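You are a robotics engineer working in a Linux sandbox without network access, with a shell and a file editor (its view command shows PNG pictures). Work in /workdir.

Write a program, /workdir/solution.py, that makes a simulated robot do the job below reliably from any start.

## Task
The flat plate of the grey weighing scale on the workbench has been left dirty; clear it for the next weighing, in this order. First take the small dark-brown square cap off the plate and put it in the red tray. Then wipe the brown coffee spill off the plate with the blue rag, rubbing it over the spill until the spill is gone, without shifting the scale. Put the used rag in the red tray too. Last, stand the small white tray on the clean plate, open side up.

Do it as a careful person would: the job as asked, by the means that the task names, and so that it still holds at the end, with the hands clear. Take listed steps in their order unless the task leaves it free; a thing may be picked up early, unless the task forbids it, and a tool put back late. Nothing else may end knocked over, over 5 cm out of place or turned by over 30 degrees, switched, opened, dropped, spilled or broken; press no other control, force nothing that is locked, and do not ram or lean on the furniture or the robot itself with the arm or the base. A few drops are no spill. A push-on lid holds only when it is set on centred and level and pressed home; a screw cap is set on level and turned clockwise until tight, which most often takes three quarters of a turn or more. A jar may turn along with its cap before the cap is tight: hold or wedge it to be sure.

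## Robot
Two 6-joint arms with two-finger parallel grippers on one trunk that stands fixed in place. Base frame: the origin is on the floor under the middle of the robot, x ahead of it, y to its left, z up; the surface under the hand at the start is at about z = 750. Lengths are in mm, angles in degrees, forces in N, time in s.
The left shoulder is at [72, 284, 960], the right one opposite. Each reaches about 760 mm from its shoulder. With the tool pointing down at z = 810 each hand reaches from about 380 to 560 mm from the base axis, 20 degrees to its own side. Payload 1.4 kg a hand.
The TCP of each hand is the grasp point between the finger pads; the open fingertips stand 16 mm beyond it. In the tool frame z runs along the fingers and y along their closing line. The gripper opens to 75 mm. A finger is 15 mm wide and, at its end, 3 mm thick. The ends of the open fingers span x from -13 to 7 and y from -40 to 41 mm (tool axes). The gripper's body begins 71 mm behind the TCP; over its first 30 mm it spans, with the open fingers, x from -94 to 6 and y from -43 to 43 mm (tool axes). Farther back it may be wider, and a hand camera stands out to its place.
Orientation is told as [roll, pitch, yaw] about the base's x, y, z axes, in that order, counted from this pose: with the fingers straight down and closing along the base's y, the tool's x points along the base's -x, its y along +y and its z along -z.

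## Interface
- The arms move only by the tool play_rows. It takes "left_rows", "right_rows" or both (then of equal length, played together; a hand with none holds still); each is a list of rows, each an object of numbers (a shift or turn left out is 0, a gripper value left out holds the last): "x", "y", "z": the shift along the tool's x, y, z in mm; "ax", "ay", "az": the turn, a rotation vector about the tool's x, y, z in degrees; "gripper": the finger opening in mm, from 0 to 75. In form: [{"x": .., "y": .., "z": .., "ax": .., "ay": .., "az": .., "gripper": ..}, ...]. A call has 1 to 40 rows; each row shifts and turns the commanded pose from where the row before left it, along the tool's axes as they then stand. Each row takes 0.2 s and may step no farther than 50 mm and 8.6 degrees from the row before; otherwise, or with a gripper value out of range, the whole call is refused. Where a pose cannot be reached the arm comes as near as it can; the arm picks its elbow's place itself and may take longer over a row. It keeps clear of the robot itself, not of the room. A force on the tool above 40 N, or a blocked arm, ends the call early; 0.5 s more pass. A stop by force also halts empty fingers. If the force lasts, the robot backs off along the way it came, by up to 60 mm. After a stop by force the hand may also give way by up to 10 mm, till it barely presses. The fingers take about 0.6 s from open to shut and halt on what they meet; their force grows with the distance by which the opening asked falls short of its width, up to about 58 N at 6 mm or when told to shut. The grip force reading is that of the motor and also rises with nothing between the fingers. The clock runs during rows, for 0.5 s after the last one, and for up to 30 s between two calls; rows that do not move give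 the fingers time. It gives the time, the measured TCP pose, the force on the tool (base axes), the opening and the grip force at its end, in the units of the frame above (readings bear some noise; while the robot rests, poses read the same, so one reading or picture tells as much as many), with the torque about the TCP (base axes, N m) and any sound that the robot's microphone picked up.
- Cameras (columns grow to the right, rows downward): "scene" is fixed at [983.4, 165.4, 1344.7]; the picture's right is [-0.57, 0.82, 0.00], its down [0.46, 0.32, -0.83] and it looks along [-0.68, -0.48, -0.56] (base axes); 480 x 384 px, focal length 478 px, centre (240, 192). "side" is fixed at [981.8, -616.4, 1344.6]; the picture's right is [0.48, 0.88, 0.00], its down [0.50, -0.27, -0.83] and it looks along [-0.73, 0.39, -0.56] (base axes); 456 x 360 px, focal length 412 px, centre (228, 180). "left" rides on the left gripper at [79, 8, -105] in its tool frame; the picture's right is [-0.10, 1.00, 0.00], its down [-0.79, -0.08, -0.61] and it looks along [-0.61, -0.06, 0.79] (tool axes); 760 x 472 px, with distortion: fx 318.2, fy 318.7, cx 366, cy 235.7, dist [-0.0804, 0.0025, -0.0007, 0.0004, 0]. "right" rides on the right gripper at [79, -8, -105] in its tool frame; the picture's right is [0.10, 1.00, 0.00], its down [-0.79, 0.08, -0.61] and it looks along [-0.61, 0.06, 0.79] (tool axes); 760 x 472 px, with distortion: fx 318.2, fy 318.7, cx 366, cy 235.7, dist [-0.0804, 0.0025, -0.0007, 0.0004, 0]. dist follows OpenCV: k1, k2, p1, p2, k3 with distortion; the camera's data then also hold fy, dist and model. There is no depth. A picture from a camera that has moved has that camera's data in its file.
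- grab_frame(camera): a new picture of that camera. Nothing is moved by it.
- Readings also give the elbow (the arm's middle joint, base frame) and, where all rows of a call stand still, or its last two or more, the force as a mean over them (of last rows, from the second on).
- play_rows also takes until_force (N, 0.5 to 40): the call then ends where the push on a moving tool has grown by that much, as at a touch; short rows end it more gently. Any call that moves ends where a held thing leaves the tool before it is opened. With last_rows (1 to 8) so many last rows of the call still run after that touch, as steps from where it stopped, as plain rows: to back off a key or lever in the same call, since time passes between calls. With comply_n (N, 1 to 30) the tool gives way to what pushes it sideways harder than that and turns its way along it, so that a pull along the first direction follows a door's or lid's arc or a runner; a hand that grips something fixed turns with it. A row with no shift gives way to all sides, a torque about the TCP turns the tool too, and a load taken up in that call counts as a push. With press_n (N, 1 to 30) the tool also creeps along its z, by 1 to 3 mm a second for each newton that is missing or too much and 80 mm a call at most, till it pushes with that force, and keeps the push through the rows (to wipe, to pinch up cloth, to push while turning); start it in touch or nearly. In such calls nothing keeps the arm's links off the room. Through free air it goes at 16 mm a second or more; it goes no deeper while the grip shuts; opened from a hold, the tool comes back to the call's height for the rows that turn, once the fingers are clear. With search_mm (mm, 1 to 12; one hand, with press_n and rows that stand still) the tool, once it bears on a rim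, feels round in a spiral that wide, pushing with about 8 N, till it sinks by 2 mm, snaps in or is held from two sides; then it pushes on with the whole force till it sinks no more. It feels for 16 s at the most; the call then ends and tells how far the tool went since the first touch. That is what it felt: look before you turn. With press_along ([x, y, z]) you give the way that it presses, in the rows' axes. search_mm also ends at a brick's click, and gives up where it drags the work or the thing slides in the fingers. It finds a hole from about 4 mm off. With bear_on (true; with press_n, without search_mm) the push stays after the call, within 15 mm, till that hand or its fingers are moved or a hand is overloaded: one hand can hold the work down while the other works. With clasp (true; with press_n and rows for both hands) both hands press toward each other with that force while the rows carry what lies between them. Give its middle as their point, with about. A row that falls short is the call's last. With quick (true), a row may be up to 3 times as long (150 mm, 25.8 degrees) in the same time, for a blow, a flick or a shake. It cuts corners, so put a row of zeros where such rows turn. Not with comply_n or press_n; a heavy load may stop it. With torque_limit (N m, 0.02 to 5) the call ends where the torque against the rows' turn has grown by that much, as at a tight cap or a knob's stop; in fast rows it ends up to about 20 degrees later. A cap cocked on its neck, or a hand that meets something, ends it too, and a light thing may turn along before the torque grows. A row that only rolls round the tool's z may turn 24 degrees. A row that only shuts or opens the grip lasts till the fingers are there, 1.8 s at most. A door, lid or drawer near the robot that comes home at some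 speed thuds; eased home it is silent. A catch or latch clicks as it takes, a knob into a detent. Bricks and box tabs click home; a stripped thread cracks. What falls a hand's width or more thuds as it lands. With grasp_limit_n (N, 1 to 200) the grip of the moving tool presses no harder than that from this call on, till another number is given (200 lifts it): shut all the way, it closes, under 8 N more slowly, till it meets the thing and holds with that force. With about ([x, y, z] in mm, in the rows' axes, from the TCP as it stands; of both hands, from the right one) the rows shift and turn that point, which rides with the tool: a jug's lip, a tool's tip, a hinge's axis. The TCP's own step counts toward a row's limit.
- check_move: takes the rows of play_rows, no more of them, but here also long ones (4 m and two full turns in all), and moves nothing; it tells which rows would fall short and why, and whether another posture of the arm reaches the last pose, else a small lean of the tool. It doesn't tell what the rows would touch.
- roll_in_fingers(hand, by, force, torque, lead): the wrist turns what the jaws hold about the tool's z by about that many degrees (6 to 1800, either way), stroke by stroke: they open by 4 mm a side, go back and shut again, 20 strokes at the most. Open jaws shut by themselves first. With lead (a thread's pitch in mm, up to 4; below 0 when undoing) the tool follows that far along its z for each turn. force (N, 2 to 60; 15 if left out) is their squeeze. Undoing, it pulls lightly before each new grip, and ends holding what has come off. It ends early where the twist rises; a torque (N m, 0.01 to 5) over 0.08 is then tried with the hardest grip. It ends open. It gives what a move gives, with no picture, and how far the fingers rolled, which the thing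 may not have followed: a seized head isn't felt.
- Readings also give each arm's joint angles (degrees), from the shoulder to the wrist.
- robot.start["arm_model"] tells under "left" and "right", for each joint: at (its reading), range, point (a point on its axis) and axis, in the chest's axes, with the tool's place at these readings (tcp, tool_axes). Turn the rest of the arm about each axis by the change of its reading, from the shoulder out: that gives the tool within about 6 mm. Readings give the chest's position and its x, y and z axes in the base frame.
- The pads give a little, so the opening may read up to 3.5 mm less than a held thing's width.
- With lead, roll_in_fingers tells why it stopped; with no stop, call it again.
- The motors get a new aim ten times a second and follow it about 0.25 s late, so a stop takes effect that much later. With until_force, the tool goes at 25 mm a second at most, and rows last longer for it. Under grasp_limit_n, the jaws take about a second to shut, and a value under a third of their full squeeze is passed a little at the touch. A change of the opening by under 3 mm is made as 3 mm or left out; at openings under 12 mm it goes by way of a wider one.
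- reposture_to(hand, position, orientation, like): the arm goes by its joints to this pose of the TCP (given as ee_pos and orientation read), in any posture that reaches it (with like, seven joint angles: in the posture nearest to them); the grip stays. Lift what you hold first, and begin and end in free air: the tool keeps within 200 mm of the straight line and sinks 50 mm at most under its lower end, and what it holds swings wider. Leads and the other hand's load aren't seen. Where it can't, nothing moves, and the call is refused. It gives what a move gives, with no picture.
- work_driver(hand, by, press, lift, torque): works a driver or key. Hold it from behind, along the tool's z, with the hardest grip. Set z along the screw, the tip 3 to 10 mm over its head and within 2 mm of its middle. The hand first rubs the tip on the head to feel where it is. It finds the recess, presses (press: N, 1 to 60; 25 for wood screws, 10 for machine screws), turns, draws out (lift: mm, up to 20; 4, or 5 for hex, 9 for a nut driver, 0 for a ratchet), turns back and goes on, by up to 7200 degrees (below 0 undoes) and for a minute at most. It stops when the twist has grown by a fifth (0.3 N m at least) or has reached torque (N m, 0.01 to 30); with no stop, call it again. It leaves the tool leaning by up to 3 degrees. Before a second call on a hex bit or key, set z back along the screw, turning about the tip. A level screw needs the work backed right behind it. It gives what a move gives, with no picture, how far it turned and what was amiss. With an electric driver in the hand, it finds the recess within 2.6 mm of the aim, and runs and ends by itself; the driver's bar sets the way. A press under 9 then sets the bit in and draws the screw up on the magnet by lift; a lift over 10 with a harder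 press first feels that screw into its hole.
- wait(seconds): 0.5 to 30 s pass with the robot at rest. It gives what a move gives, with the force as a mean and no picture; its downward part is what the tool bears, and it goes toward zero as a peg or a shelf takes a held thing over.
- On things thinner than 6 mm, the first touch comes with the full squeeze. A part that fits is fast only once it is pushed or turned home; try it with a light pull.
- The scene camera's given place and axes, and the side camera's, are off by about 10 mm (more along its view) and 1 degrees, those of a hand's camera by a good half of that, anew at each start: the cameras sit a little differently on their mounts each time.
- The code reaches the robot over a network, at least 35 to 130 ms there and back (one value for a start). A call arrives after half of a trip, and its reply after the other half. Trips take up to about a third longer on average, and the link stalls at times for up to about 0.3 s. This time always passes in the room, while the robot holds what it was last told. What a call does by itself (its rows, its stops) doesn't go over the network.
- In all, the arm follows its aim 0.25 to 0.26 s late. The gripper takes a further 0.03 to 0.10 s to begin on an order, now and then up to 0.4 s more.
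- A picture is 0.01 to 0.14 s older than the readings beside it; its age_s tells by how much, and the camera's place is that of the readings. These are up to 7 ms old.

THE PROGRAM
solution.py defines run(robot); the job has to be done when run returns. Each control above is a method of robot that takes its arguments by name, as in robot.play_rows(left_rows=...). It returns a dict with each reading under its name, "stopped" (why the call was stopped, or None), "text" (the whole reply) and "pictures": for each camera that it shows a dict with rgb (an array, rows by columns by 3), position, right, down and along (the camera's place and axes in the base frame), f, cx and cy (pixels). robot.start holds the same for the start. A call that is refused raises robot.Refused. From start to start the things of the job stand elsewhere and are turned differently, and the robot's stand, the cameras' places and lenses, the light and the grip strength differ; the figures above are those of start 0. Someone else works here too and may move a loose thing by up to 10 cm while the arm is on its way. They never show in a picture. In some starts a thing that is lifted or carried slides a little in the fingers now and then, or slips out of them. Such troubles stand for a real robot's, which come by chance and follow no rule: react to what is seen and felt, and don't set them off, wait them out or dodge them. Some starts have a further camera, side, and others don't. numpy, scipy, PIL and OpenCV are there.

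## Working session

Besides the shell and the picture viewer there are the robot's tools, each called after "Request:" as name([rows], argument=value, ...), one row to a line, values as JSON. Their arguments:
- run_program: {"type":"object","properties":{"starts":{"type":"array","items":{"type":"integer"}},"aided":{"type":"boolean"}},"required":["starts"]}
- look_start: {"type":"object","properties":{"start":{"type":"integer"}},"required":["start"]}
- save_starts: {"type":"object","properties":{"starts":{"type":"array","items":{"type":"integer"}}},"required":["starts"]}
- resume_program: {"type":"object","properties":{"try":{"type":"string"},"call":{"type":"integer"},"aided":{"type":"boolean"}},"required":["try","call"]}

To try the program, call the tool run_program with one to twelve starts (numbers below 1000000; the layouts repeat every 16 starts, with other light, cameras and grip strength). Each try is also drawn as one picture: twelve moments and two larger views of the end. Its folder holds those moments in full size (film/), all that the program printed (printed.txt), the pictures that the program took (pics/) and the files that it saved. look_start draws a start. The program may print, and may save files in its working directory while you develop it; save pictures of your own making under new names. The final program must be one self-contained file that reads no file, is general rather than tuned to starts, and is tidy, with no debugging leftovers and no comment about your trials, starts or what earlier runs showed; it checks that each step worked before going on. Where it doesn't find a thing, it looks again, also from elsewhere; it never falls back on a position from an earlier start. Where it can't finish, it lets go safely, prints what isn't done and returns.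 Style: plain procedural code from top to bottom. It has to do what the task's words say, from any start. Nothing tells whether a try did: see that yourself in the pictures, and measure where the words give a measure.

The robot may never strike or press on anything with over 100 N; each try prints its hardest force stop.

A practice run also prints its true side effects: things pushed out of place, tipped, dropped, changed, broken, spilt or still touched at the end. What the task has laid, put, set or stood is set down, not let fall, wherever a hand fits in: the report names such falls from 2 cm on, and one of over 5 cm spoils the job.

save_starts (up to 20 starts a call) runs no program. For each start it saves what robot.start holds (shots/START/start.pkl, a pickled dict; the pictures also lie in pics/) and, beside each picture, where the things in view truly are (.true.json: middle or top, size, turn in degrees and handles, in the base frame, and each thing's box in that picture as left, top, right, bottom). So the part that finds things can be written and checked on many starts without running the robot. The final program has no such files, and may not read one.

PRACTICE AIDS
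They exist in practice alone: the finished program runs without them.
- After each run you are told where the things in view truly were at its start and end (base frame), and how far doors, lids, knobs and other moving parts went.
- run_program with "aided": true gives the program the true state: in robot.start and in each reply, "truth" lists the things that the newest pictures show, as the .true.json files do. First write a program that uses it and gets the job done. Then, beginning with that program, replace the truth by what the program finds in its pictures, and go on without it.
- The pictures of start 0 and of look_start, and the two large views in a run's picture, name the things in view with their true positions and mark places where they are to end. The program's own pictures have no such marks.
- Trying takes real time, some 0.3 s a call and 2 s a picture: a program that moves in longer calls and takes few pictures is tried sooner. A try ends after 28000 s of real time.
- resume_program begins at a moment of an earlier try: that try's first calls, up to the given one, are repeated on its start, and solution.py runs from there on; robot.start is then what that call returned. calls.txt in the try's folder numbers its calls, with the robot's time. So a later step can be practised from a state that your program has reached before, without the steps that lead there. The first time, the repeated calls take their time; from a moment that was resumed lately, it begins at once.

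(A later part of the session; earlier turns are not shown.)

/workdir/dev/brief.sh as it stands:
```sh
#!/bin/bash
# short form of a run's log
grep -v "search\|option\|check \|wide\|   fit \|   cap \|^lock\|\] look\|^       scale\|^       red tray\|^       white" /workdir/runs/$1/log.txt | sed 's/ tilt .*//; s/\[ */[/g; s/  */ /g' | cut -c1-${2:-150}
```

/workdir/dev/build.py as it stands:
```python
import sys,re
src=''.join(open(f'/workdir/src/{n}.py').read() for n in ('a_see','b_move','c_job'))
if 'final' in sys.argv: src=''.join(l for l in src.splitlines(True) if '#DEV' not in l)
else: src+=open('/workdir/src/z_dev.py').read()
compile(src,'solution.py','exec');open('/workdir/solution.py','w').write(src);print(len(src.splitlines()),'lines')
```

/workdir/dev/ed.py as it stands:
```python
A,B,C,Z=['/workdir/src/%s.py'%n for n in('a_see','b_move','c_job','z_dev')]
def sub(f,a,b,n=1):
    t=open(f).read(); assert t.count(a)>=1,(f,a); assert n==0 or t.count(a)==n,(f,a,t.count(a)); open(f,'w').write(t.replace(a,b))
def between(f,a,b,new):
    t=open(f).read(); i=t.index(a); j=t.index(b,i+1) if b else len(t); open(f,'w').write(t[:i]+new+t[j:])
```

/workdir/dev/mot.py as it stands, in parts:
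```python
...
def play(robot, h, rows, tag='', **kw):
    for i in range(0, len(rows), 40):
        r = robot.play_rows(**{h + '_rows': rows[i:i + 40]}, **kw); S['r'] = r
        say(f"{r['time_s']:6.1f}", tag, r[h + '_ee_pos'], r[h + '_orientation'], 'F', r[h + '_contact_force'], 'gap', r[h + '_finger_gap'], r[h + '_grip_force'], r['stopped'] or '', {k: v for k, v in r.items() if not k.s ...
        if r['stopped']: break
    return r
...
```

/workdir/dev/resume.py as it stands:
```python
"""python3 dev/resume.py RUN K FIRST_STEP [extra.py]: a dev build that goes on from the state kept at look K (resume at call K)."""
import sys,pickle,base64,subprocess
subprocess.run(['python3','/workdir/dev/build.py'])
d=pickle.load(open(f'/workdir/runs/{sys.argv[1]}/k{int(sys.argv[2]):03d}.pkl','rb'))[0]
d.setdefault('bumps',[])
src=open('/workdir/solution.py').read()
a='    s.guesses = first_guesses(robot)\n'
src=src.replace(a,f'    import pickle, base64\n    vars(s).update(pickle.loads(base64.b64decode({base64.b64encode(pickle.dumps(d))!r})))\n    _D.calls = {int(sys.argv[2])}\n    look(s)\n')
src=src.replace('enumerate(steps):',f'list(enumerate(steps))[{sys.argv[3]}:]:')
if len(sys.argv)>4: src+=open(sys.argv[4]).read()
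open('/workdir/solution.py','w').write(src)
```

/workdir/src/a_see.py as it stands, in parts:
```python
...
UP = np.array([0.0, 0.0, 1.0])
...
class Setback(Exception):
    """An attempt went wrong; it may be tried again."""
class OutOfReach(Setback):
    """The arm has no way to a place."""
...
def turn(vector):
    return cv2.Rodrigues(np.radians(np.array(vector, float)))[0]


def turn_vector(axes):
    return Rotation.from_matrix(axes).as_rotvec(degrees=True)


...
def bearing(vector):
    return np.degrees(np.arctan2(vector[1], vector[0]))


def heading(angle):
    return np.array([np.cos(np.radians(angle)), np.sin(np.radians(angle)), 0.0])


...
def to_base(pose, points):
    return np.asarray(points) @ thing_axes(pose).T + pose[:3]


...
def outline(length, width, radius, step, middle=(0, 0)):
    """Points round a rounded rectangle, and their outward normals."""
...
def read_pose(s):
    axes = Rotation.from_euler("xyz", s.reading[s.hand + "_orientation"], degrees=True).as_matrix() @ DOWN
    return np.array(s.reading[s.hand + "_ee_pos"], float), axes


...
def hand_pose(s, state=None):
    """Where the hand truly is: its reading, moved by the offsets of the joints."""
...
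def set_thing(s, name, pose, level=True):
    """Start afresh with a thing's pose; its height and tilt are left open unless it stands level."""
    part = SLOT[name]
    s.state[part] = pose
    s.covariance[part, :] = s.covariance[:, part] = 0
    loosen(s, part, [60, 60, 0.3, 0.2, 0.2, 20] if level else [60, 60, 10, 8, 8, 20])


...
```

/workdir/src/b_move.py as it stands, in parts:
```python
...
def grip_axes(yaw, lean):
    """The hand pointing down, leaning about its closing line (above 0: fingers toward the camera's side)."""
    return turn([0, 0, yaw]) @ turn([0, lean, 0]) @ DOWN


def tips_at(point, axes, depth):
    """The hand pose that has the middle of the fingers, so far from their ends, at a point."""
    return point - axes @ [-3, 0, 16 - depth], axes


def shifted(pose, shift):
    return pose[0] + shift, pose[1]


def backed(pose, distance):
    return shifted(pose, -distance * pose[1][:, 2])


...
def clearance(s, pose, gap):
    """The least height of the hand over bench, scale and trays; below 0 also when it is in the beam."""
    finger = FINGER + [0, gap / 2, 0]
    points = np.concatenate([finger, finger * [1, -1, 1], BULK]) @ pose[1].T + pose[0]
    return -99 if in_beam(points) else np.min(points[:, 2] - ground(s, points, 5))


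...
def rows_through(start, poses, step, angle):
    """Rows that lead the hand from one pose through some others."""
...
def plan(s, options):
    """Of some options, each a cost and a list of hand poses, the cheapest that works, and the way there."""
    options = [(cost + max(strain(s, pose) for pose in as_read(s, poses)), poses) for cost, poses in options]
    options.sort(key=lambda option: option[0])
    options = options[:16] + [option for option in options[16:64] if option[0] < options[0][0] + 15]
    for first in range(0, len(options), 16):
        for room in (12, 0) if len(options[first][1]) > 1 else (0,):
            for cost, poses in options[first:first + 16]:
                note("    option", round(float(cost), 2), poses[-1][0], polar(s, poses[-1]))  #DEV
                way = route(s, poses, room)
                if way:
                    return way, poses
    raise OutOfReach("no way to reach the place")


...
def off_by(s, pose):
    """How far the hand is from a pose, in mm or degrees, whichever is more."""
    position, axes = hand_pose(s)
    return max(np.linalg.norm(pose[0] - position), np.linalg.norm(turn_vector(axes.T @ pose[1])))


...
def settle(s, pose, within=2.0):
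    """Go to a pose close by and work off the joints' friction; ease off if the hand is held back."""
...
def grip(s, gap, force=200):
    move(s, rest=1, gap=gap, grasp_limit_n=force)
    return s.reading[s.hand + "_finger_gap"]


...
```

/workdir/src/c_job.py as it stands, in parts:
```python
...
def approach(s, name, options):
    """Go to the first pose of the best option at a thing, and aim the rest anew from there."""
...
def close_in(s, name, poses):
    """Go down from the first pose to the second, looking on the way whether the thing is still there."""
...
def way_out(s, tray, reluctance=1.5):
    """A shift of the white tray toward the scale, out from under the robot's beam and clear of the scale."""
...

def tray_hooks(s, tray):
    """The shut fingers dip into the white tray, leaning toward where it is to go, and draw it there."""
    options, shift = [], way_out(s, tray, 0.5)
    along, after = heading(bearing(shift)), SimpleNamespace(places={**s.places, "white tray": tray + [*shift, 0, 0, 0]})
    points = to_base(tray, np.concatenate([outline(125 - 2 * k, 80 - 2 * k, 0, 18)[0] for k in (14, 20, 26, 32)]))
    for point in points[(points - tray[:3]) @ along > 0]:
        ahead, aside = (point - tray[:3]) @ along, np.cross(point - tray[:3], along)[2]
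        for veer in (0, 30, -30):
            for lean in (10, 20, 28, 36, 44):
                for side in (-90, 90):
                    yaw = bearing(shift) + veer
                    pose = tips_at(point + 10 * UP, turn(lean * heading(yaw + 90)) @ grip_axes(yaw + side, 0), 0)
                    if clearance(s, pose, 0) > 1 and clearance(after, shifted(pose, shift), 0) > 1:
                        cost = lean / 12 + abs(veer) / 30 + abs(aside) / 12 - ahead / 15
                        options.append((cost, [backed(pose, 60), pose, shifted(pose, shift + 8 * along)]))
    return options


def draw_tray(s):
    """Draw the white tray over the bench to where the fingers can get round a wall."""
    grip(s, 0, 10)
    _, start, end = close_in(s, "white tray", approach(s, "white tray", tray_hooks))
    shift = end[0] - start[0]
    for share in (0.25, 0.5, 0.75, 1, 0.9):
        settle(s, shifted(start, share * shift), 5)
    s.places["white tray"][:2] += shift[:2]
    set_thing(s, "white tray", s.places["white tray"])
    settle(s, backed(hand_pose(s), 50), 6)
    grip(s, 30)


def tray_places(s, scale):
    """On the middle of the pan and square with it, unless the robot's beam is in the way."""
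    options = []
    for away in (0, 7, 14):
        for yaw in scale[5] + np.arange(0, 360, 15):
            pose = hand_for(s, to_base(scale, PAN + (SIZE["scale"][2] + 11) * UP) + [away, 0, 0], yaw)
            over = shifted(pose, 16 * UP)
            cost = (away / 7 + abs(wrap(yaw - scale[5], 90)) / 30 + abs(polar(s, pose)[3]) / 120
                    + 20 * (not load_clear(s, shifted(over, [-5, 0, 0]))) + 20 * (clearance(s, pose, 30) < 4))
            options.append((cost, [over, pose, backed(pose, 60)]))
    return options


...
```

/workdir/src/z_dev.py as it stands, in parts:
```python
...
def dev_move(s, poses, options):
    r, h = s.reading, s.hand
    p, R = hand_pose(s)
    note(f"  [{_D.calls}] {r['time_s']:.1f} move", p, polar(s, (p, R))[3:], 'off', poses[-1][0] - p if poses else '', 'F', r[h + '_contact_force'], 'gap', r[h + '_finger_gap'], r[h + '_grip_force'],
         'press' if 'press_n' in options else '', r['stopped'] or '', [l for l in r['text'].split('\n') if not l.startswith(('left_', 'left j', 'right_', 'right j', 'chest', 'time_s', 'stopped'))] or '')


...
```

```bash
cd /workdir && dev/brief.sh 029_start97 220 | head -80; grep -c check runs/029_start97/log.txt; grep "option\|check" runs/029_start97/log.txt | cut -c1-260 | sed -n 1,200p | awk 'NR%6==1 || NR%6==2' | head -70
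```

```text
===== stand the white tray on the plate
 [171] 237.4 move [123.9 468.2 888.3] [90.9 0.7 -18.8 -0.1] off F [1.2, 1.7, 1.9] gap 30.2 0.0 
 [174] 241.2 move [121.1 484.6 869.9] [32.6 1.2 -4.3 -0. ] off [-0.7 3.4 1. ] F [-0.6, -2.4, -0.6] gap 30.2 0.2 
 [175] 244.2 move [116.9 507.1 852.8] [-26.7 0.1 8.1 0. ] off [-1.9 1. 0.9] F [-2.0, -1.5, -0.7] gap 30.2 0.0 
 [176] 247.2 move [105.6 525.5 834.7] [-87.1 -0.1 21.9 -0. ] off [1.8 2.6 1.7] F [1.7, 2.8, -0.4] gap 30.2 0.0 
 approach white tray 95.58603007872848
 [210] 252.2 move [106. 526.4 836. ] [-87.6 0.4 21.9 0.1] off F [-0.7, 0.6, 0.4] gap 0.0 43.2 
 [229] 256.4 move [51.9 490.7 825.1] [-100. -28.5 7.4 -1.9] off [0.9 -4.3 -0.7] F [-0.7, -5.8, 1.0] gap 0.0 42.9 
 [230] 257.4 move [40.5 475.6 821.3] [-106.1 -35.9 0.6 -0.2] off [2.2 -1. 0.1] F [0.1, -2.8, 0.1] gap 0.0 43.4 
 [234] 261.2 move [35.7 515.7 843.3] [-48.7 -27.8 -4.1 1. ] off [-1.4 4.7 -0.8] F [-0.6, 2.9, 1.2] gap 0.0 42.7 ['the left forearm leant on something, up to 5 N']
 [235] 264.2 move [31.2 527.2 865.8] [8.4 -15.2 -13.2 1.8] off [1.4 -4.4 -2.3] F [-1.4, 3.3, 0.9] gap 0.0 43.0 
 [236] 267.1 move [36.9 478. 881.3] [68. -4.1 -19.1 0.7] off [0.3 -0.8 3.4] F [-1.5, 1.5, -0.8] gap 0.0 43.0 
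 [237] 268.3 move [38.1 462.5 889.7] [82.6 -0.1 -20.1 0. ] off [0.9 -0.6 0.3] F [-1.9, -2.7, -2.4] gap 0.0 43.3 
 approach white tray 4.5990489266075905
!!!!! no way to reach the place
 [243] 270.4 move [39.8 460.3 887.6] [83. 0.4 -19.7 -0.1] off F [0.6, 0.0, -0.6] gap 74.9 0.1 
===== stand the white tray on the plate
 [245] 272.3 move [40.3 460. 887.4] [83. 0.5 -19.6 -0.1] off F [-0.3, -0.2, -0.9] gap 30.0 0.1 
 [289] 277.9 move [40.2 460.3 888.3] [83.1 0.2 -19.6 -0. ] off F [-0.4, -1.5, 0.0] gap 0.5 0.0 
 [312] 282.1 move [57.8 468.9 833.1] [83.6 28.6 -6.3 -1.6] off [-0.6 0.1 1.8] F [1.0, -3.9, 0.3] gap 0.5 0.1 
 [313] 283.1 move [63.4 472.3 831.2] [81.4 35.7 -0.6 -0.2] off [-1.7 -1.3 -9.7] F [0.3, -7.0, 6.9] gap 0.5 0.1 ['the left forearm leant on something, up to 10 N']
 [314] 283.8 move [62.4 472. 831.2] [80.1 35.9 -0.1 -0. ] off [-0.7 -1. -9.8] F [2.9, -5.9, 11.6] gap 0.5 0.1 ['the left forearm leant on something, up to 19 N']
 [315] 284.6 move [62.3 472.5 829.4] [80.1 35.9 0.1 0. ] off [-0.6 -1.5 -7.9] F [4.9, -9.9, 15.9] gap 0.5 0.0 ['the left forearm leant on something, up to 25 N']
 [316] 285.6 move [63.5 473.7 826.9] [80.7 35.7 0.3 0.1] off [-1.9 -2.7 -5.4] F [4.9, -7.8, 20.7] gap 0.5 0.0 ['the left forearm leant on something, up to 28 N']
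 [317] 286.3 move [64.1 473.8 825.4] [81.1 35.4 0.6 0.2] off [-2.4 -2.9 -3.9] F [7.6, -6.7, 21.6] gap 0.5 0.1 ['the left forearm leant on something, up to 33 N', 'hardest press of base, trunk or arm so far: 33 N']
 [318] 287.1 move [64.3 473.3 824.8] [81.2 35.5 0.7 0.2] off [-2.6 -2.3 -3.3] F [8.0, -8.8, 24.4] gap 0.5 0.0 ['the left forearm leant on something, up to 33 N', 'hardest press of base, trunk or arm so far: 33 N']
 [321] 290.0 move [30.7 454.6 839.7] [80.4 9.2 -15.6 -1.3] off [8.7 9.4 37.2] F [1.7, 1.6, 0.3] gap 0.5 0.1 ['the left forearm leant on something, up to 31 N', 'hardest press of base, trunk or arm so far: 33 N']
 [322] 291.2 move [32. 459.1 887.2] [82.5 0.2 -19.3 -0. ] off [1.6 2.1 2.8] F [-0.4, -1.4, -2.9] gap 0.5 0.1 ['hardest press of base, trunk or arm so far: 33 N']
 approach white tray 0.7733423750114908
!!!!! no way to reach the place
 [326] 293.3 move [32.3 458.2 887.9] [82.4 0.2 -19.5 -0. ] off F [-0.1, -1.7, -0.6] gap 74.9 0.1 ['hardest press of base, trunk or arm so far: 33 N']
===== stand the white tray on the plate
 [328] 295.0 move [32.2 458.1 888.1] [82.5 0.1 -19.5 -0. ] off F [0.1, -0.9, -1.1] gap 29.5 0.1 ['hardest press of base, trunk or arm so far: 33 N']
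 [366] 300.3 move [32.3 458.8 889. ] [82.6 -0.2 -19.4 0. ] off F [-0.5, -0.9, -1.4] gap 0.0 20.4 ['hardest press of base, trunk or arm so far: 33 N']
 [389] 304.5 move [54.9 468. 833.8] [83.5 28.6 -6.5 -1.7] off [1.3 0.2 1.2] F [0.6, -5.5, 0.5] gap 0.0 20.6 ['hardest press of base, trunk or arm so far: 33 N']
 [390] 305.5 move [63.7 471.8 829.2] [81.5 35.7 -0.5 -0.2] off [-1.2 -1.7 -7.7] F [0.0, -5.4, 5.4] gap 0.0 20.7 ['the left forearm leant on something, up to 8 N', 'hardest press of base, trunk or arm so far: 33 N']
 [391] 306.3 move [63.5 471.6 828.7] [81. 35.6 -0.2 -0.1] off [-1.1 -1.6 -7.2] F [-1.1, -4.4, 8.9] gap 0.0 20.9 ['the left forearm leant on something, up to 13 N', 'hardest press of base, trunk or arm so far: 33 N']
 [392] 307.1 move [62.9 472.4 827.6] [80.6 35.4 0.1 0. ] off [-0.5 -2.3 -6.1] F [1.2, -6.2, 12.7] gap 0.0 20.7 ['the left forearm leant on something, up to 20 N', 'hardest press of base, trunk or arm so far: 33 N']
 [393] 307.8 move [63. 472.4 826.3] [81.1 35.4 -0. -0. ] off [-0.6 -2.3 -4.8] F [1.5, -6.7, 16.5] gap 0.0 20.9 ['the left forearm leant on something, up to 23 N', 'hardest press of base, trunk or arm so far: 33 N']
 [394] 308.6 move [63.5 472.3 824.5] [81.3 35.7 0.2 0.1] off [-1.1 -2.2 -3. ] F [2.4, -7.5, 18.6] gap 0.0 21.2 ['the left forearm leant on something, up to 25 N', 'hardest press of base, trunk or arm so far: 33 N']
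 [397] 311.5 move [39.1 453.4 850.5] [81.9 9.8 -14.3 -1.2] off [1. 9.6 26.4] F [-0.8, 4.2, 1.1] gap 0.0 20.9 ['the left forearm leant on something, up to 27 N', 'hardest press of base, trunk or arm so far: 33 N']
 [398] 312.4 move [34. 459. 887.3] [82.3 0. -19.4 -0. ] off [0.7 1.1 2.7] F [-0.5, -1.7, -1.5] gap 0.0 20.7 ['hardest press of base, trunk or arm so far: 33 N']
 approach white tray 0.378997956328498
 [402] 315.4 move [56.8 469. 835.4] [84. 28.3 -6.4 -1.6] off [-0.1 -0.9 -0.8] F [-1.1, -1.0, 0.5] gap 0.0 20.6 ['hardest press of base, trunk or arm so far: 33 N']
 [403] 316.4 move [62.3 471.5 825.8] [81.6 35.1 -1.1 -0.3] off [0.4 -1.5 -4.3] F [0.3, -2.3, 4.0] gap 0.0 20.7 ['the left forearm leant on something, up to 7 N', 'hardest press of base, trunk or arm so far: 33 N']
 [404] 317.1 move [62.8 470.6 827.8] [80.8 36.1 -0.3 -0.1] off [-0. -0.6 -6.3] F [-0.6, -5.9, 8.0] gap 0.0 20.6 ['the left forearm leant on something, up to 13 N', 'hardest press of base, trunk or arm so far: 33 N']
 [405] 317.9 move [62.2 470.9 827.6] [80.7 36.1 -0.1 -0. ] off [0.5 -0.9 -6.1] F [0.9, -6.3, 11.4] gap 0.0 20.6 ['the left forearm leant on something, up to 17 N', 'hardest press of base, trunk or arm so far: 33 N']
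 [406] 318.7 move [62.6 471.8 827. ] [80.7 35.9 0.3 0.1] off [0.1 -1.8 -5.5] F [0.9, -7.6, 14.9] gap 0.0 20.9 ['the left forearm leant on something, up to 22 N', 'hardest press of base, trunk or arm so far: 33 N']
 [407] 319.4 move [62.9 472.6 825.7] [80.8 35.8 0.2 0.1] off [-0.1 -2.6 -4.2] F [-0.5, -6.9, 16.7] gap 0.0 20.8 ['the left forearm leant on something, up to 23 N', 'hardest press of base, trunk or arm so far: 33 N']
 [408] 320.2 move [62.9 472.9 821.4] [81. 35.1 0.2 0.1] off [-0.1 -2.9 0.1] F [1.6, -6.6, 16.9] gap 0.0 20.9 ['the left forearm leant on something, up to 26 N', 'hardest press of base, trunk or arm so far: 33 N']
 close in white tray 0.0
 [409] 321.4 move [61.9 475.4 816.1] [81.1 32.1 -1.1 -0.3] off [-2.5 -24.5 -21.3] F [0.7, -2.3, 3.8] gap 0.0 20.6 stopped in row 3 (left hand): the arm was blocked (forearm on something outside); the commanded pose is no
!!!!! stopped in row 3 (left hand): the arm was blocked (forearm on something outside); the commanded pose is now the measured one
 [410] 322.8 move [72.3 474.9 841. ] [84.1 38.2 3. 1. ] off [-4.5 29.2 21.7] F [-4.1, -18.3, -21.2] gap 0.0 20.3 ['the left forearm leant on something, up to 16 N', 'hardest press of base, trunk or arm so far: 44 N', 'st
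 [411] 323.8 move [74. 474.8 840.5] [84.7 38.1 3.7 1.3] off [-6.2 29.3 22.2] F [-0.6, 0.1, -0.6] gap 0.0 0.1 stopped in row 3 (left hand): the force on the tool passed its limit at 52 N (the readings are from after the s
 [412] 325.4 move [73. 474.7 840.4] [84.4 38.2 3.6 1.2] off F [-1.0, -1.9, -1.6] gap 74.9 0.0 ['hardest press of base, trunk or arm so far: 44 N', 'stops so far: 2, the hardest at 52 N']
===== stand the white tray on the plate
 [415] 329.7 move [188.3 418.8 897.7] [27.8 24.2 -4.6 -1. ] off [0.5 -0.6 -2. ] F [1.9, 2.2, 0.5] gap 74.9 0.1 ['hardest press of base, trunk or arm so far: 44 N', 'stops so far: 2, the hardest at 52 N']
 [416] 333.6 move [234.1 299.3 940.6] [-28.8 8. -14.3 -1. ] off [1.9 0.7 4.6] F [1.4, 2.0, -1.6] gap 74.9 0.1 ['hardest press of base, trunk or arm so far: 44 N', 'stops so far: 2, the hardest at 52 N']
 [417] 335.8 move [224.5 236.3 971.3] [-57.9 0.4 -19.8 -0.1] off [-0. -0.4 -1.3] F [1.1, 1.1, 0.0] gap 74.9 0.1 ['hardest press of base, trunk or arm so far: 44 N', 'stops so far: 2, the hardest at 52 N']
 [421] 342.7 move [239.1 210.5 924.8] [-1.5 0.1 -8.2 -0. ] off [3.8 -0.4 -0.2] F [-0.8, 3.1, -3.0] gap 74.9 0.1 ['hardest press of base, trunk or arm so far: 44 N', 'stops so far: 2, the hardest at 52 N']
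 [422] 344.7 move [254.5 186.8 891.8] [42.1 -0. -0.6 0. ] off [-1.3 1.3 -1.8] F [-2.2, 0.4, -0.5] gap 74.9 0.1 ['hardest press of base, trunk or arm so far: 44 N', 'stops so far: 2, the hardest at 52 N']
 [426] 349.6 move [272.1 316. 889.7] [61.1 1.3 -1.7 -0. ] off [-3.2 -1.8 1.5] F [-0.4, -1.1, -0.7] gap 74.9 0.0 ['hardest press of base, trunk or arm so far: 44 N', 'stops so far: 2, the hardest at 52 N']
 [427] 351.8 move [209.5 422.9 891. ] [77.4 1. -1.9 -0. ] off [-1.1 -5.8 -0.4] F [3.1, 1.9, -0.5] gap 74.9 0.1 ['hardest press of base, trunk or arm so far: 44 N', 'stops so far: 2, the hardest at 52 N']
 [428] 353.9 move [105.7 461.4 891.2] [94.6 0.8 -1.2 -0. ] off [4.6 -0.5 -1.1] F [2.3, -0.2, -0.8] gap 74.9 0.1 ['hardest press of base, trunk or arm so far: 44 N', 'stops so far: 2, the hardest at 52 N']
 [429] 354.9 move [81. 461.8 891.7] [99.5 0.3 -0.5 -0. ] off [3.9 -0.2 -1.7] F [1.6, -1.5, -0.4] gap 74.9 0.0 ['hardest press of base, trunk or arm so far: 44 N', 'stops so far: 2, the hardest at 52 N']
 [432] 358.9 move [115.2 469.1 900. ] [43.4 -0. 4. -0. ] off [-1.4 3.9 3.5] F [0.3, -2.6, -0.7] gap 74.9 0.2 ['hardest press of base, trunk or arm so far: 44 N', 'stops so far: 2, the hardest at 52 N']
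 [433] 361.9 move [154.7 476.5 915.6] [-14.7 -0.3 8. -0. ] off [-3.8 0.7 -0.4] F [-2.6, -1.4, -0.9] gap 74.9 0.1 ['hardest press of base, trunk or arm so far: 44 N', 'stops so far: 2, the hardest at 52 N']
 [434] 364.8 move [192.1 473.3 928.8] [-73. -0. 12.8 -0. ] off [-1.4 0. -1.7] F [1.5, 0.8, -0.2] gap 74.9 0.0 ['hardest press of base, trunk or arm so far: 44 N', 'stops so far: 2, the hardest at 52 N']
 [435] 366.0 move [201.4 470.5 931.6] [-87.5 0.5 14.8 0.1] off [-0.5 0.5 -1.6] F [0.7, 0.8, 0.0] gap 74.9 0.0 ['hardest press of base, trunk or arm so far: 44 N', 'stops so far: 2, the hardest at 52 N']
 [438] 370.8 move [175.8 474.4 930.4] [-28.4 1.7 4.6 0.1] off [0.5 -0.2 1.8] F [1.0, 0.7, 0.1] gap 74.9 0.1 ['hardest press of base, trunk or arm so far: 44 N', 'stops so far: 2, the hardest at 52 N']
 [439] 373.8 move [154.6 475.6 932.6] [32.2 0.2 -8.2 -0. ] off [-1.3 -2.1 -1.5] F [1.7, 0.4, 1.5] gap 74.9 0.1 ['hardest press of base, trunk or arm so far: 44 N', 'stops so far: 2, the hardest at 52 N']
 [440] 376.7 move [128.8 470.6 928. ] [90. -1.1 -20.2 0.2] off [2.7 -0.6 2. ] F [-1.2, -1.1, -1.7] gap 74.9 0.1 ['hardest press of base, trunk or arm so far: 44 N', 'stops so far: 2, the hardest at 52 N']
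 [443] 379.9 move [38.9 454.6 933.9] [87.7 -0.4 -21.5 0.1] off [2.1 -1.5 -3.9] F [-0.3, 4.4, 2.4] gap 74.9 0.0 ['hardest press of base, trunk or arm so far: 44 N', 'stops so far: 2, the hardest at 52 N']
 [445] 382.0 move [39.2 452.9 933.2] [87.7 0.1 -21.6 -0. ] off F [-0.9, 0.2, -0.7] gap 30.0 0.1 ['hardest press of base, trunk or arm so far: 44 N', 'stops so far: 2, the hardest at 52 N']
 [481] 387.2 move [38.2 451.9 933.4] [87.4 0.1 -21.8 -0. ] off F [-0.3, 1.9, 0.7] gap 0.0 0.0 ['hardest press of base, trunk or arm so far: 44 N', 'stops so far: 2, the hardest at 52 N']
 [502] 391.5 move [35.7 470.1 839.7] [76.5 29.2 -6.5 -1.7] off [2. -2.9 4.1] F [2.0, -3.1, 0.5] gap 0.0 0.0 ['hardest press of base, trunk or arm so far: 44 N', 'stops so far: 2, the hardest at 52 N']
 [503] 392.5 move [35.7 475.8 833. ] [72.2 34.5 -1.3 -0.4] off [1.8 -4.8 -11.5] F [1.2, -6.0, 8.4] gap 0.0 0.0 ['the left forearm leant on something, up to 13 N', 'hardest press of base, trunk or arm so far: 44 N', 'stop
 [504] 393.2 move [37.3 476.5 832.5] [72.7 34.5 -0.5 -0.1] off [0.2 -5.5 -11. ] F [3.2, -7.6, 15.7] gap 0.0 0.0 ['the left forearm leant on something, up to 24 N', 'hardest press of base, trunk or arm so far: 44 N', 'sto
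 [505] 394.0 move [37. 475.7 830.5] [72.5 35.2 -0.4 -0.1] off [0.5 -4.7 -9. ] F [3.4, -10.9, 21.4] gap 0.0 0.0 ['the left forearm leant on something, up to 31 N', 'hardest press of base, trunk or arm so far: 44 N', 'stop
300
    option 8.18 [ 83.1 531.7 822.1] [ 233.    84.3 -137.7  -92.8   -0.    22.3   -0. ]
      check 0 0 12 24 every row is in reach
    option 120.9 [ 57.7 527.2 818.5] [ 227.3   90.5 -141.3   83.8    0.     0.     0. ]
      check 60 0 12 24 left hand would fall short: row 12, 13, 15, 16, 17, 18, 19, 20 (row 12: the arm would meet the robot's body; short by 7.0 mm and 5.0 degrees; another 
    option 121.38 [ 75.6 525.4 818.5] [ 226.1   86.  -141.3   88.4    0.     0.     0. ]
      check 60 0 12 24 left hand would fall short: row 12, 13, 15, 16, 17, 18, 19, 20 (row 12: the arm would meet the robot's body; short by 9.0 mm and 7.0 degrees; another 
    option 121.8 [ 45.6 528.4 820. ] [ 229.    93.6 -139.8   80.8    0.   -22.    -0. ]
      check 60 0 12 24 left hand would fall short: row 12, 13, 15, 16, 17, 18, 19, 20 (row 12: the arm would meet the robot's body; short by 13.0 mm and 9.0 degrees; another
    option 122.07 [ 78.9 525.1 819.6] [ 226.    85.2 -140.2   89.2    0.   -12.    -0. ]
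      check 60 0 12 24 left hand would fall short: row 12, 13, 15, 16, 17, 18, 19, 20 (row 12: the arm would meet the robot's body; short by 13.0 mm and 9.0 degrees; another
    option 122.2 [ 27.6 530.2 820. ] [ 232.5   98.  -139.8   76.4    0.   -22.    -0. ]
      check 60 0 11 23 left hand would fall short: row 11, 12, 14, 15, 16, 17, 18, 19 (row 11: the arm would meet the robot's body; short by 11.0 mm and 8.0 degrees; another
    option 119.21 [ 95.4 502.1 822.2] [ 205.3   80.  -137.6    4.3   -0.    22.    -0. ]
      check 0 0 7 19 left hand would fall short: row 8, 11, 12, 13, 14, 15 (row 8: the arm would meet the robot's body; short by 65.0 mm and 1.0 degrees; another posture o
    option 121.34 [ 43.1 528.7 819.6] [ 229.4   94.2 -140.2   80.2    0.   -12.    -0. ]
      check 60 0 11 23 left hand would fall short: row 11, 12, 14, 15, 16, 17, 18, 19 (row 11: the arm would meet the robot's body; short by 10.0 mm and 7.0 degrees; another
    option 121.58 [ 69.7 526.  818.5] [ 226.3   87.5 -141.3  -93.2   -0.    -0.     0. ]
      check 0 0 3 15 left hand would fall short: row 3, 4, 6, 7, 8, 9, 10, 11 (row 3: the arm would meet the robot's body; short by 18.0 mm and 5.0 degrees; another postur
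    option 122.05 [ 25.1 530.4 819.6] [ 233.1   98.6 -140.2   75.8    0.   -12.    -0. ]
      check 60 0 11 23 left hand would fall short: row 11, 12, 14, 15, 16, 17, 18, 19 (row 11: the arm would meet the robot's body; short by 8.0 mm and 5.0 degrees; another 
    option 122.15 [ 21.9 530.7 818.5] [ 234.    99.3 -141.3   75.     0.     0.     0. ]
      check 0 0 11 23 left hand would fall short: row 11, 12, 14, 15, 16, 17, 18, 19 (row 11: the arm would meet the robot's body; short by 5.0 mm and 9.0 degrees; another 
    option 26.59 [ 51.8 526.5 772.9] [ 226.7   92.  -186.9 -102.   -36.    -0.    -0. ]
      check 0 0 5 17 left hand would fall short: row 10, 12, 13 (row 10: the arm would meet the robot's body; short by 10.0 mm and 0.0 degrees; another posture of the arm 
    option 28.88 [ 34.  517.9 771.5] [ 219.5   96.8 -188.3 -106.8  -44.    -0.    -0. ]
      check 0 0 6 18 left hand would fall short: row 7, 10, 11, 13, 14 (row 7: the arm would meet the robot's body; short by 8.0 mm and 0.0 degrees; another posture of the
    option 32.76 [ 49.3 520.3 772.9] [ 220.6   92.8 -186.9   77.2   36.     0.     0. ]
      check 0 0 11 23 left hand would fall short: row 18 (row 18: the arm would meet the robot's body; short by 9.0 mm and 0.0 degrees; another posture of the arm reaches t
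    option 34.14 [ 57.7 525.5 772.9] [ 225.6   90.6 -186.9   79.4   36.     0.     0. ]
      check 0 0 11 23 left hand would fall short: row 18 (row 18: the arm would meet the robot's body; short by 5.0 mm and 0.0 degrees; another posture of the arm reaches t
    option 35.13 [ 31.1 522.  772.9] [ 224.    97.4 -186.9   72.6   36.     0.     0. ]
      check 0 0 11 23 left hand would fall short: row 18 (row 18: the arm would meet the robot's body; short by 8.0 mm and 0.0 degrees; another posture of the arm reaches t
    option 36.0 [ 20.5 521.1 772.9] [ 224.7  100.1 -186.9  -80.1  -36.     0.    -0. ]
      check 0 0 5 17 left hand would fall short: row 12 (row 12: the arm would meet the robot's body; short by 11.0 mm and 0.0 degrees; another posture of the arm reaches 
      check 60 0 13 14 every row is in reach
    option 24.09 [ 47.6 524.4 773. ] [ 224.9   93.1 -186.8 -102.8  -36.     0.    -0. ]
      check 60 0 13 25 left hand would fall short: row 14 (row 14: the arm would meet the robot's body; short by 8.0 mm and 0.0 degrees; another posture of the arm reaches t
    option 36.91 [-30.2 512.1 822.2] [ 230.5  113.  -137.6  -28.3    0.    22.     0. ]
    option 120.86 [ 35.5 527.4 818.5] [ 228.8   96.1 -141.3   78.6    0.    -0.    -0. ]
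      check 60 0 4 16 left hand would fall short: row 4, 5, 7, 8, 9, 10, 11, 12 (row 4: the arm would meet the robot's body; short by 13.0 mm and 1.0 degrees; another postu
      check 60 0 4 16 left hand would fall short: row 4, 5, 7, 8, 9, 10, 11, 12 (row 4: the arm would meet the robot's body; short by 14.0 mm and 1.0 degrees; another postu
    option 121.63 [ 71.4 524.  818.5] [ 224.4   87.1 -141.3   87.6    0.    -0.    -0. ]
      check 0 0 2 14 left hand would fall short: row 1, 2, 3, 5, 6, 7, 8, 9, 10 (row 1: the arm would meet the robot's body; short by 8.0 mm and 1.0 degrees; another postu
      check 60 0 4 16 left hand would fall short: row 4, 5, 7, 8, 9, 10, 11, 12 (row 4: the arm would meet the robot's body; short by 13.0 mm and 1.0 degrees; another postu
      check 60 0 4 16 left hand would fall short: row 4, 5, 7, 8, 9, 10, 11, 12 (row 4: the arm would meet the robot's body; short by 13.0 mm and 2.0 degrees; another postu
    option 121.9 [ 65.4 524.6 818.5] [ 224.8   88.6 -141.3  -93.9   -0.     0.    -0. ]
      check 0 0 2 14 left hand would fall short: row 1, 2, 3, 5, 6, 7, 8, 9, 10 (row 1: the arm would meet the robot's body; short by 10.0 mm and 1.0 degrees; another post
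      check 60 0 4 16 left hand would fall short: row 4, 5, 7, 8, 9, 10, 11, 12 (row 4: the arm would meet the robot's body; short by 17.0 mm and 1.0 degrees; another postu
    option 122.44 [ 74.6 523.7 819.6] [ 224.3   86.2 -140.2   88.4    0.   -12.    -0. ]
      check 60 0 4 16 left hand would fall short: row 4, 5, 7, 8, 9, 10, 11, 12 (row 4: the arm would meet the robot's body; short by 18.0 mm and 1.0 degrees; another postu
      check 60 0 6 18 left hand would fall short: row 6, 7, 10, 11, 12, 13, 14 (row 6: the arm would meet the robot's body; short by 5.0 mm and 3.0 degrees; another posture
    option 120.86 [ 35.5 527.4 818.5] [ 228.8   96.1 -141.3   78.6    0.    -0.    -0. ]
      check 0 0 2 14 left hand would fall short: row 1, 2, 3, 5, 6, 7, 8, 9, 10 (row 1: the arm would meet the robot's body; short by 9.0 mm and 2.0 degrees; another postu
      check 60 0 4 16 left hand would fall short: row 4, 5, 7, 8, 9, 10, 11, 12 (row 4: the arm would meet the robot's body; short by 14.0 mm and 1.0 degrees; another postu
    option 121.83 [ 20.9 528.7 819.6] [ 232.2   99.7 -140.2   75.     0.   -12.    -0. ]
      check 0 0 2 14 left hand would fall short: row 1, 2, 3, 5, 6, 7, 8, 9, 10 (row 1: the arm would meet the robot's body; short by 8.0 mm and 1.0 degrees; another postu
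    option 121.9 [ 50.1 526.  820.8] [ 226.3   92.5 -139.    82.2    0.    12.     0. ]
      check 60 0 4 16 left hand would fall short: row 4, 5, 7, 8, 9, 10, 11, 12 (row 4: the arm would meet the robot's body; short by 13.0 mm and 2.0 degrees; another postu
    option 122.2 [ 23.4 528.5 820. ] [ 231.5   99.1 -139.8   75.6    0.   -22.    -0. ]
      check 0 0 2 14 left hand would fall short: row 1, 2, 3, 5, 6, 7, 8, 9, 10 (row 1: the arm would meet the robot's body; short by 10.0 mm and 1.0 degrees; another post
      check 60 0 4 16 left hand would fall short: row 4, 5, 7, 8, 9, 10, 11, 12 (row 4: the arm would meet the robot's body; short by 15.0 mm and 2.0 degrees; another postu
    option 122.44 [ 74.6 523.7 819.6] [ 224.3   86.2 -140.2   88.4    0.   -12.    -0. ]
      check 0 0 5 17 left hand would fall short: row 12 (row 12: the arm would meet the robot's body; short by 9.0 mm and 0.0 degrees; another posture of the arm reaches t
    option 32.46 [ 53.9 524.4 773. ] [ 224.6   91.5 -186.8   78.5   36.     0.     0. ]
    option 32.87 [ 22.4 521.8 773. ] [ 225.1   99.6 -186.8  100.4   36.    -0.    -0. ]
      check 0 0 5 17 left hand would fall short: row 6, 9, 10, 11, 12, 13 (row 6: the arm would meet the robot's body; short by 29.0 mm and 0.0 degrees; another posture of
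    option 34.26 [ 16.7 519.8 773. ] [ 224.1  101.1 -186.8  -81.1  -36.     0.    -0. ]
      check 0 0 12 24 left hand would fall short: row 4, 5, 6, 7, 8, 9, 10, 11, 12, 13, 14, 15, 16, 17, 18, 19, 20, 21, 22, 23, 24 (row 4: the arm would meet the robot's bo
```

View /workdir/runs/029_start97/film.png

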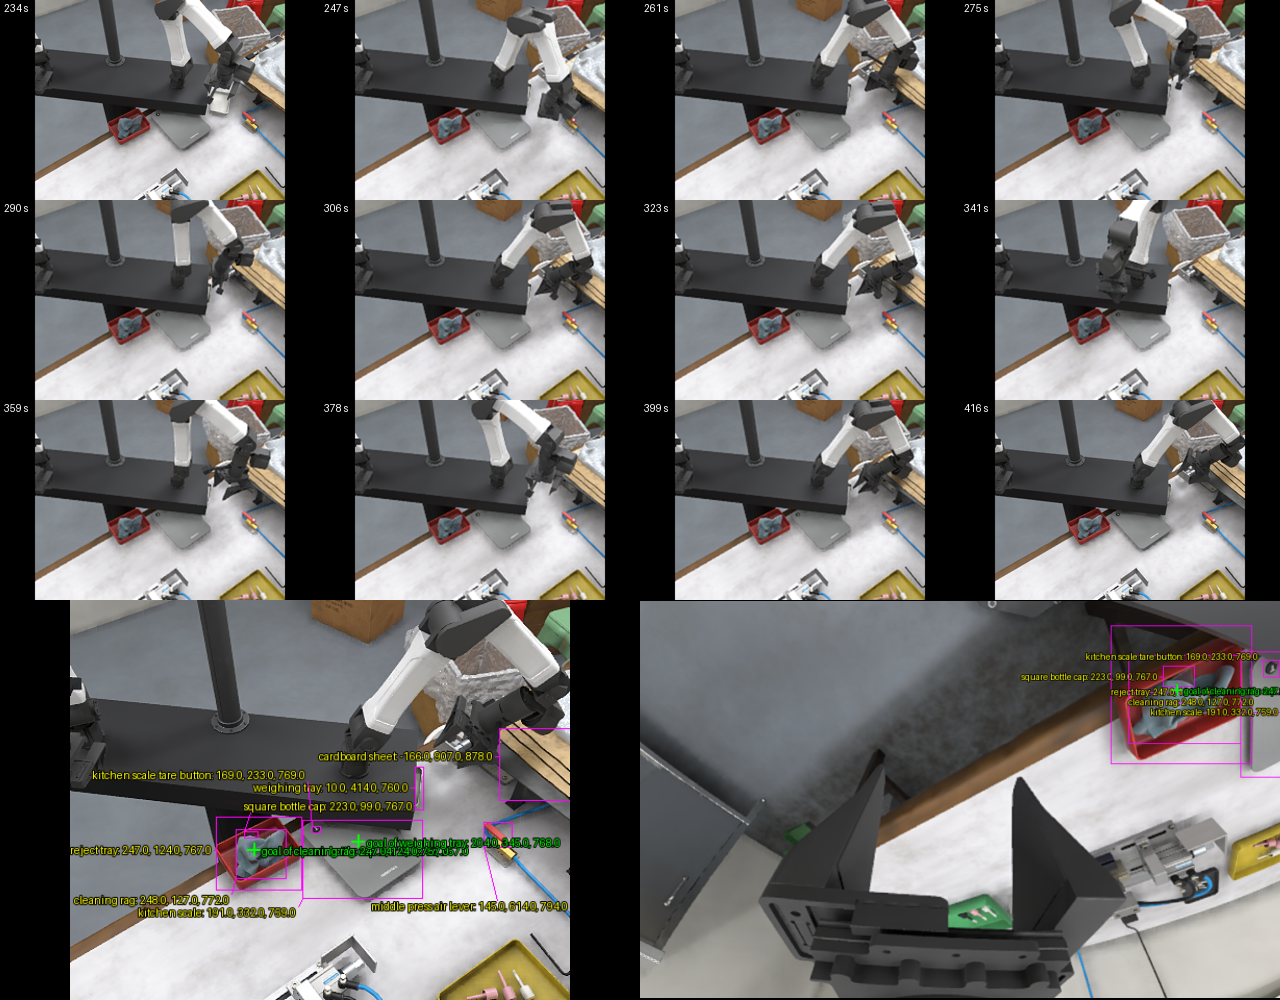

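```bash
cd /workdir && grep -o "the [a-z]* [a-z ]* leant on [a-z ]*, up to [0-9]* N" runs/*/log.txt | grep -v 029_ | sort | uniq -c | head -40; cat runs/*/log.txt | grep -o "\['.*'\]" | sed 's/[0-9.]\+/N/g' | tr ',' '\n' | sort | uniq -c | sort -rn | head -30
```

```text
      1 runs/010_start1/log.txt:the left forearm leant on something, up to 4 N
   1693 ['scale'
   1086  'red tray']
    622  'white tray']
    400 ['scale']
    241 ['red tray']
    169  'red tray'
    154 ['white tray']
     45  the hardest at N N']
     38  trunk or arm so far: N N'
     36 ['the left forearm leant on something
     36  'stops so far: N
     30 ['hardest press of base
     30  up to N N'
     30  'hardest press of base
     22  trunk or arm so far: N N']
     15 ['red tray'
      9 ['stops so far: N
      6  up to N N']
      2  'stops so far: N']
      1 ['stopped'
      1 ['heard: thud']
      1  'truth'
      1  'time_s'
      1  'text'
      1  'right_wrist_torque'
      1  'right_orientation'
      1  'right_joint angles'
      1  'right_grip_force'
      1  'right_finger_gap'
      1  'right_elbow'
```

```bash
cd /workdir && sed -n 60,75p runs/029_start97/calls.txt | cut -c1-200; grep -n "leant" runs/029_start97/calls.txt | head -3 | cut -c1-400
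```

```text
60 66.4 s grab_frame
61 67.5 s check_move
62 69.6 s play_rows
63 71.9 s play_rows
64 74.1 s play_rows
65 74.8 s play_rows
66 74.9 s grab_frame
67 76.1 s grab_frame
68 76.8 s check_move
69 79.0 s play_rows
70 79.1 s grab_frame
71 80.8 s play_rows
72 81.5 s play_rows
73 82.3 s play_rows
74 83.5 s play_rows
75 84.2 s play_rows
```

```bash
cd /workdir && python3 - <<'E'
import sys; sys.path.insert(0,'dev')
from ed import *
between(B,'def move(s, poses=()','def settle(s','''def play(s, poses, step, rest, gap, options):
    """Play the rows for a move, up to the first call in which something is amiss."""
    position, axes = hand_pose(s)
    aims = [(p, s.commanded @ axes.T @ a) for p, a in poses]
    rows = rows_through((position, s.commanded), aims, step, 7) + [{} for _ in range(rest)]
    if gap is not None:
        rows[0]["gripper"] = gap
    for first in range(0, len(rows), 40):
        s.reading = s.robot.play_rows(**{s.hand + "_rows": rows[first:first + 40]}, **options)
        dev_move(s, poses, options)  #DEV
        if s.reading["stopped"] or "out of reach" in s.reading["text"]:
            s.commanded = read_pose(s)[1]
            return False
    s.commanded = aims[-1][1] if poses else s.commanded
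    return True


def move(s, poses=(), step=25, rest=0, gap=None, **options):
    """Lead the hand through some true poses and rest for some rows.  Tells whether the arm went all the way.

    If the arm brushes against something, it goes back the way it came."""
    start = hand_pose(s)
    arrived = play(s, poses, step, rest, gap, options)
    if s.reading["stopped"]:
        s.bumps += [hand_pose(s)] * ("left the tool" not in s.reading["stopped"])
        raise Setback(s.reading["stopped"])
    if poses and "leant on" in s.reading["text"] and s.leaning is None:
        s.bumps.append(hand_pose(s))
        play(s, [*poses[-2::-1], start], step, 0, None, {})
        raise Setback("the arm brushes against something")
    if poses and not arrived and "press_n" not in options and off_by(s, poses[-1]) > 25:
        s.bumps.append(poses[-1])
        raise OutOfReach("the arm cannot get any farther")
    return arrived


''')
E
grep -n "def between" -A8 dev/ed.py; sed -n '/^def play/,/^def follow/p' src/b_move.py
```

```text
4:def between(f,a,b,new):
5-    t=open(f).read(); i=t.index(a); j=t.index(b,i+1) if b else len(t); open(f,'w').write(t[:i]+new+t[j:])
def play(s, poses, step, rest, gap, options):
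    """Play the rows for a move, up to the first call in which something is amiss."""
    position, axes = hand_pose(s)
    aims = [(p, s.commanded @ axes.T @ a) for p, a in poses]
    rows = rows_through((position, s.commanded), aims, step, 7) + [{} for _ in range(rest)]
    if gap is not None:
        rows[0]["gripper"] = gap
    for first in range(0, len(rows), 40):
        s.reading = s.robot.play_rows(**{s.hand + "_rows": rows[first:first + 40]}, **options)
        dev_move(s, poses, options)  #DEV
        if s.reading["stopped"] or "out of reach" in s.reading["text"]:
            s.commanded = read_pose(s)[1]
            return False
    s.commanded = aims[-1][1] if poses else s.commanded
    return True


def move(s, poses=(), step=25, rest=0, gap=None, **options):
    """Lead the hand through some true poses and rest for some rows.  Tells whether the arm went all the way.

    If the arm brushes against something, it goes back the way it came."""
    start = hand_pose(s)
    arrived = play(s, poses, step, rest, gap, options)
    if s.reading["stopped"]:
        s.bumps += [hand_pose(s)] * ("left the tool" not in s.reading["stopped"])
        raise Setback(s.reading["stopped"])
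    if poses and "leant on" in s.reading["text"] and s.leaning is None:
        s.bumps.append(hand_pose(s))
        play(s, [*poses[-2::-1], start], step, 0, None, {})
        raise Setback("the arm brushes against something")
    if poses and not arrived and "press_n" not in options and off_by(s, poses[-1]) > 25:
        s.bumps.append(poses[-1])
        raise OutOfReach("the arm cannot get any farther")
    return arrived


def settle(s, pose, within=2.0):
    """Go to a pose close by and work off the joints' friction; ease off if the hand is held back."""
    pushed = np.zeros(3)
    for count in range(5):
        if off_by(s, pose) < within or not move(s, [pose], step=15):
            return
        position, axes = hand_pose(s)
        pushed += pose[0] - position
        if count > 0 and np.linalg.norm(pose[0] - position) > 15:
            s.bumps.append(pose)
            move(s, [(position - pushed, axes)], step=15)
            raise Setback("something is in the way")


def follow(s, way):
```

```bash
cd /workdir && python3 - <<'E'
import sys; sys.path.insert(0,'dev')
from ed import *
sub(B,'''def move(s, poses=()''','''def touched(s):
    """Whether the last call was stopped, or the arm's links bore on something in it."""
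    forces = re.findall(r"leant on \\D*(\\d+) N", s.reading["text"])
    return bool(s.reading["stopped"]) or any(int(force) > 6 for force in forces)


def move(s, poses=()''')
sub(B,'''    start = hand_pose(s)
    arrived =''','''    start, was_free = hand_pose(s), not touched(s)
    arrived =''')
sub(B,'''if poses and "leant on" in s.reading["text"] and s.leaning is None:''','''if poses and was_free and touched(s):''')
between(C,'def tray_hooks','def tray_places','''def tray_hooks(s, tray):
    """The shut fingers dip into the white tray, leaning toward where it is to go, and draw it there."""
    options, shift = [], way_out(s, tray, 0.5)
    along = heading(bearing(shift))
    after = SimpleNamespace(places={**s.places, "white tray": tray + [*shift, 0, 0, 0]})
    points = to_base(tray, np.concatenate([outline(125 - 2 * k, 80 - 2 * k, 0, 18)[0] for k in (11, 15, 20, 28)]))
    for point in points[(points - tray[:3]) @ along > 0]:
        ahead, aside = (point - tray[:3]) @ along, np.cross(point - tray[:3], along)[2]
        for yaw in bearing(shift) + np.array([0, 30, -30]):
            for lean in (10, 20, 26, 32):
                for side in (-90, 90):
                    start, end = (tips_at(at + 10 * UP, turn(tilt * heading(yaw + 90)) @ grip_axes(yaw + side, 0), 0)
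                                  for at, tilt in ((point, lean), (point + shift, 10)))
                    if clearance(s, start, 0) > 1 and clearance(after, end, 0) > 1:
                        cost = lean / 12 + abs(yaw - bearing(shift)) / 30 + abs(aside) / 12 - ahead / 15
                        options.append((cost, [backed(start, 35), start, shifted(end, 8 * along)]))
    return options


def draw_tray(s):
    """Draw the white tray over the bench to where the fingers can get round a wall."""
    grip(s, 0, 10)
    _, start, end = close_in(s, "white tray", approach(s, "white tray", tray_hooks))
    shift, spin = end[0] - start[0], turn_vector(start[1].T @ end[1])
    for share in (0.25, 0.5, 0.75, 1, 0.9):
        settle(s, (start[0] + share * shift, start[1] @ turn(share * spin)), 5)
    s.places["white tray"][:2] += shift[:2]
    set_thing(s, "white tray", s.places["white tray"])
    settle(s, backed(hand_pose(s), 50), 6)
    grip(s, 30)


''')
sub(B,'''    options = options[:16] + [option for option in options[16:64] if option[0] < options[0][0] + 15]
''','''    options = [option for k, option in enumerate(options[:64]) if option[0] < options[0][0] + (60 if k < 16 else 15)]
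''')
E
python3 dev/resume.py 024_start97 168 3
```

```text
1533 lines
```

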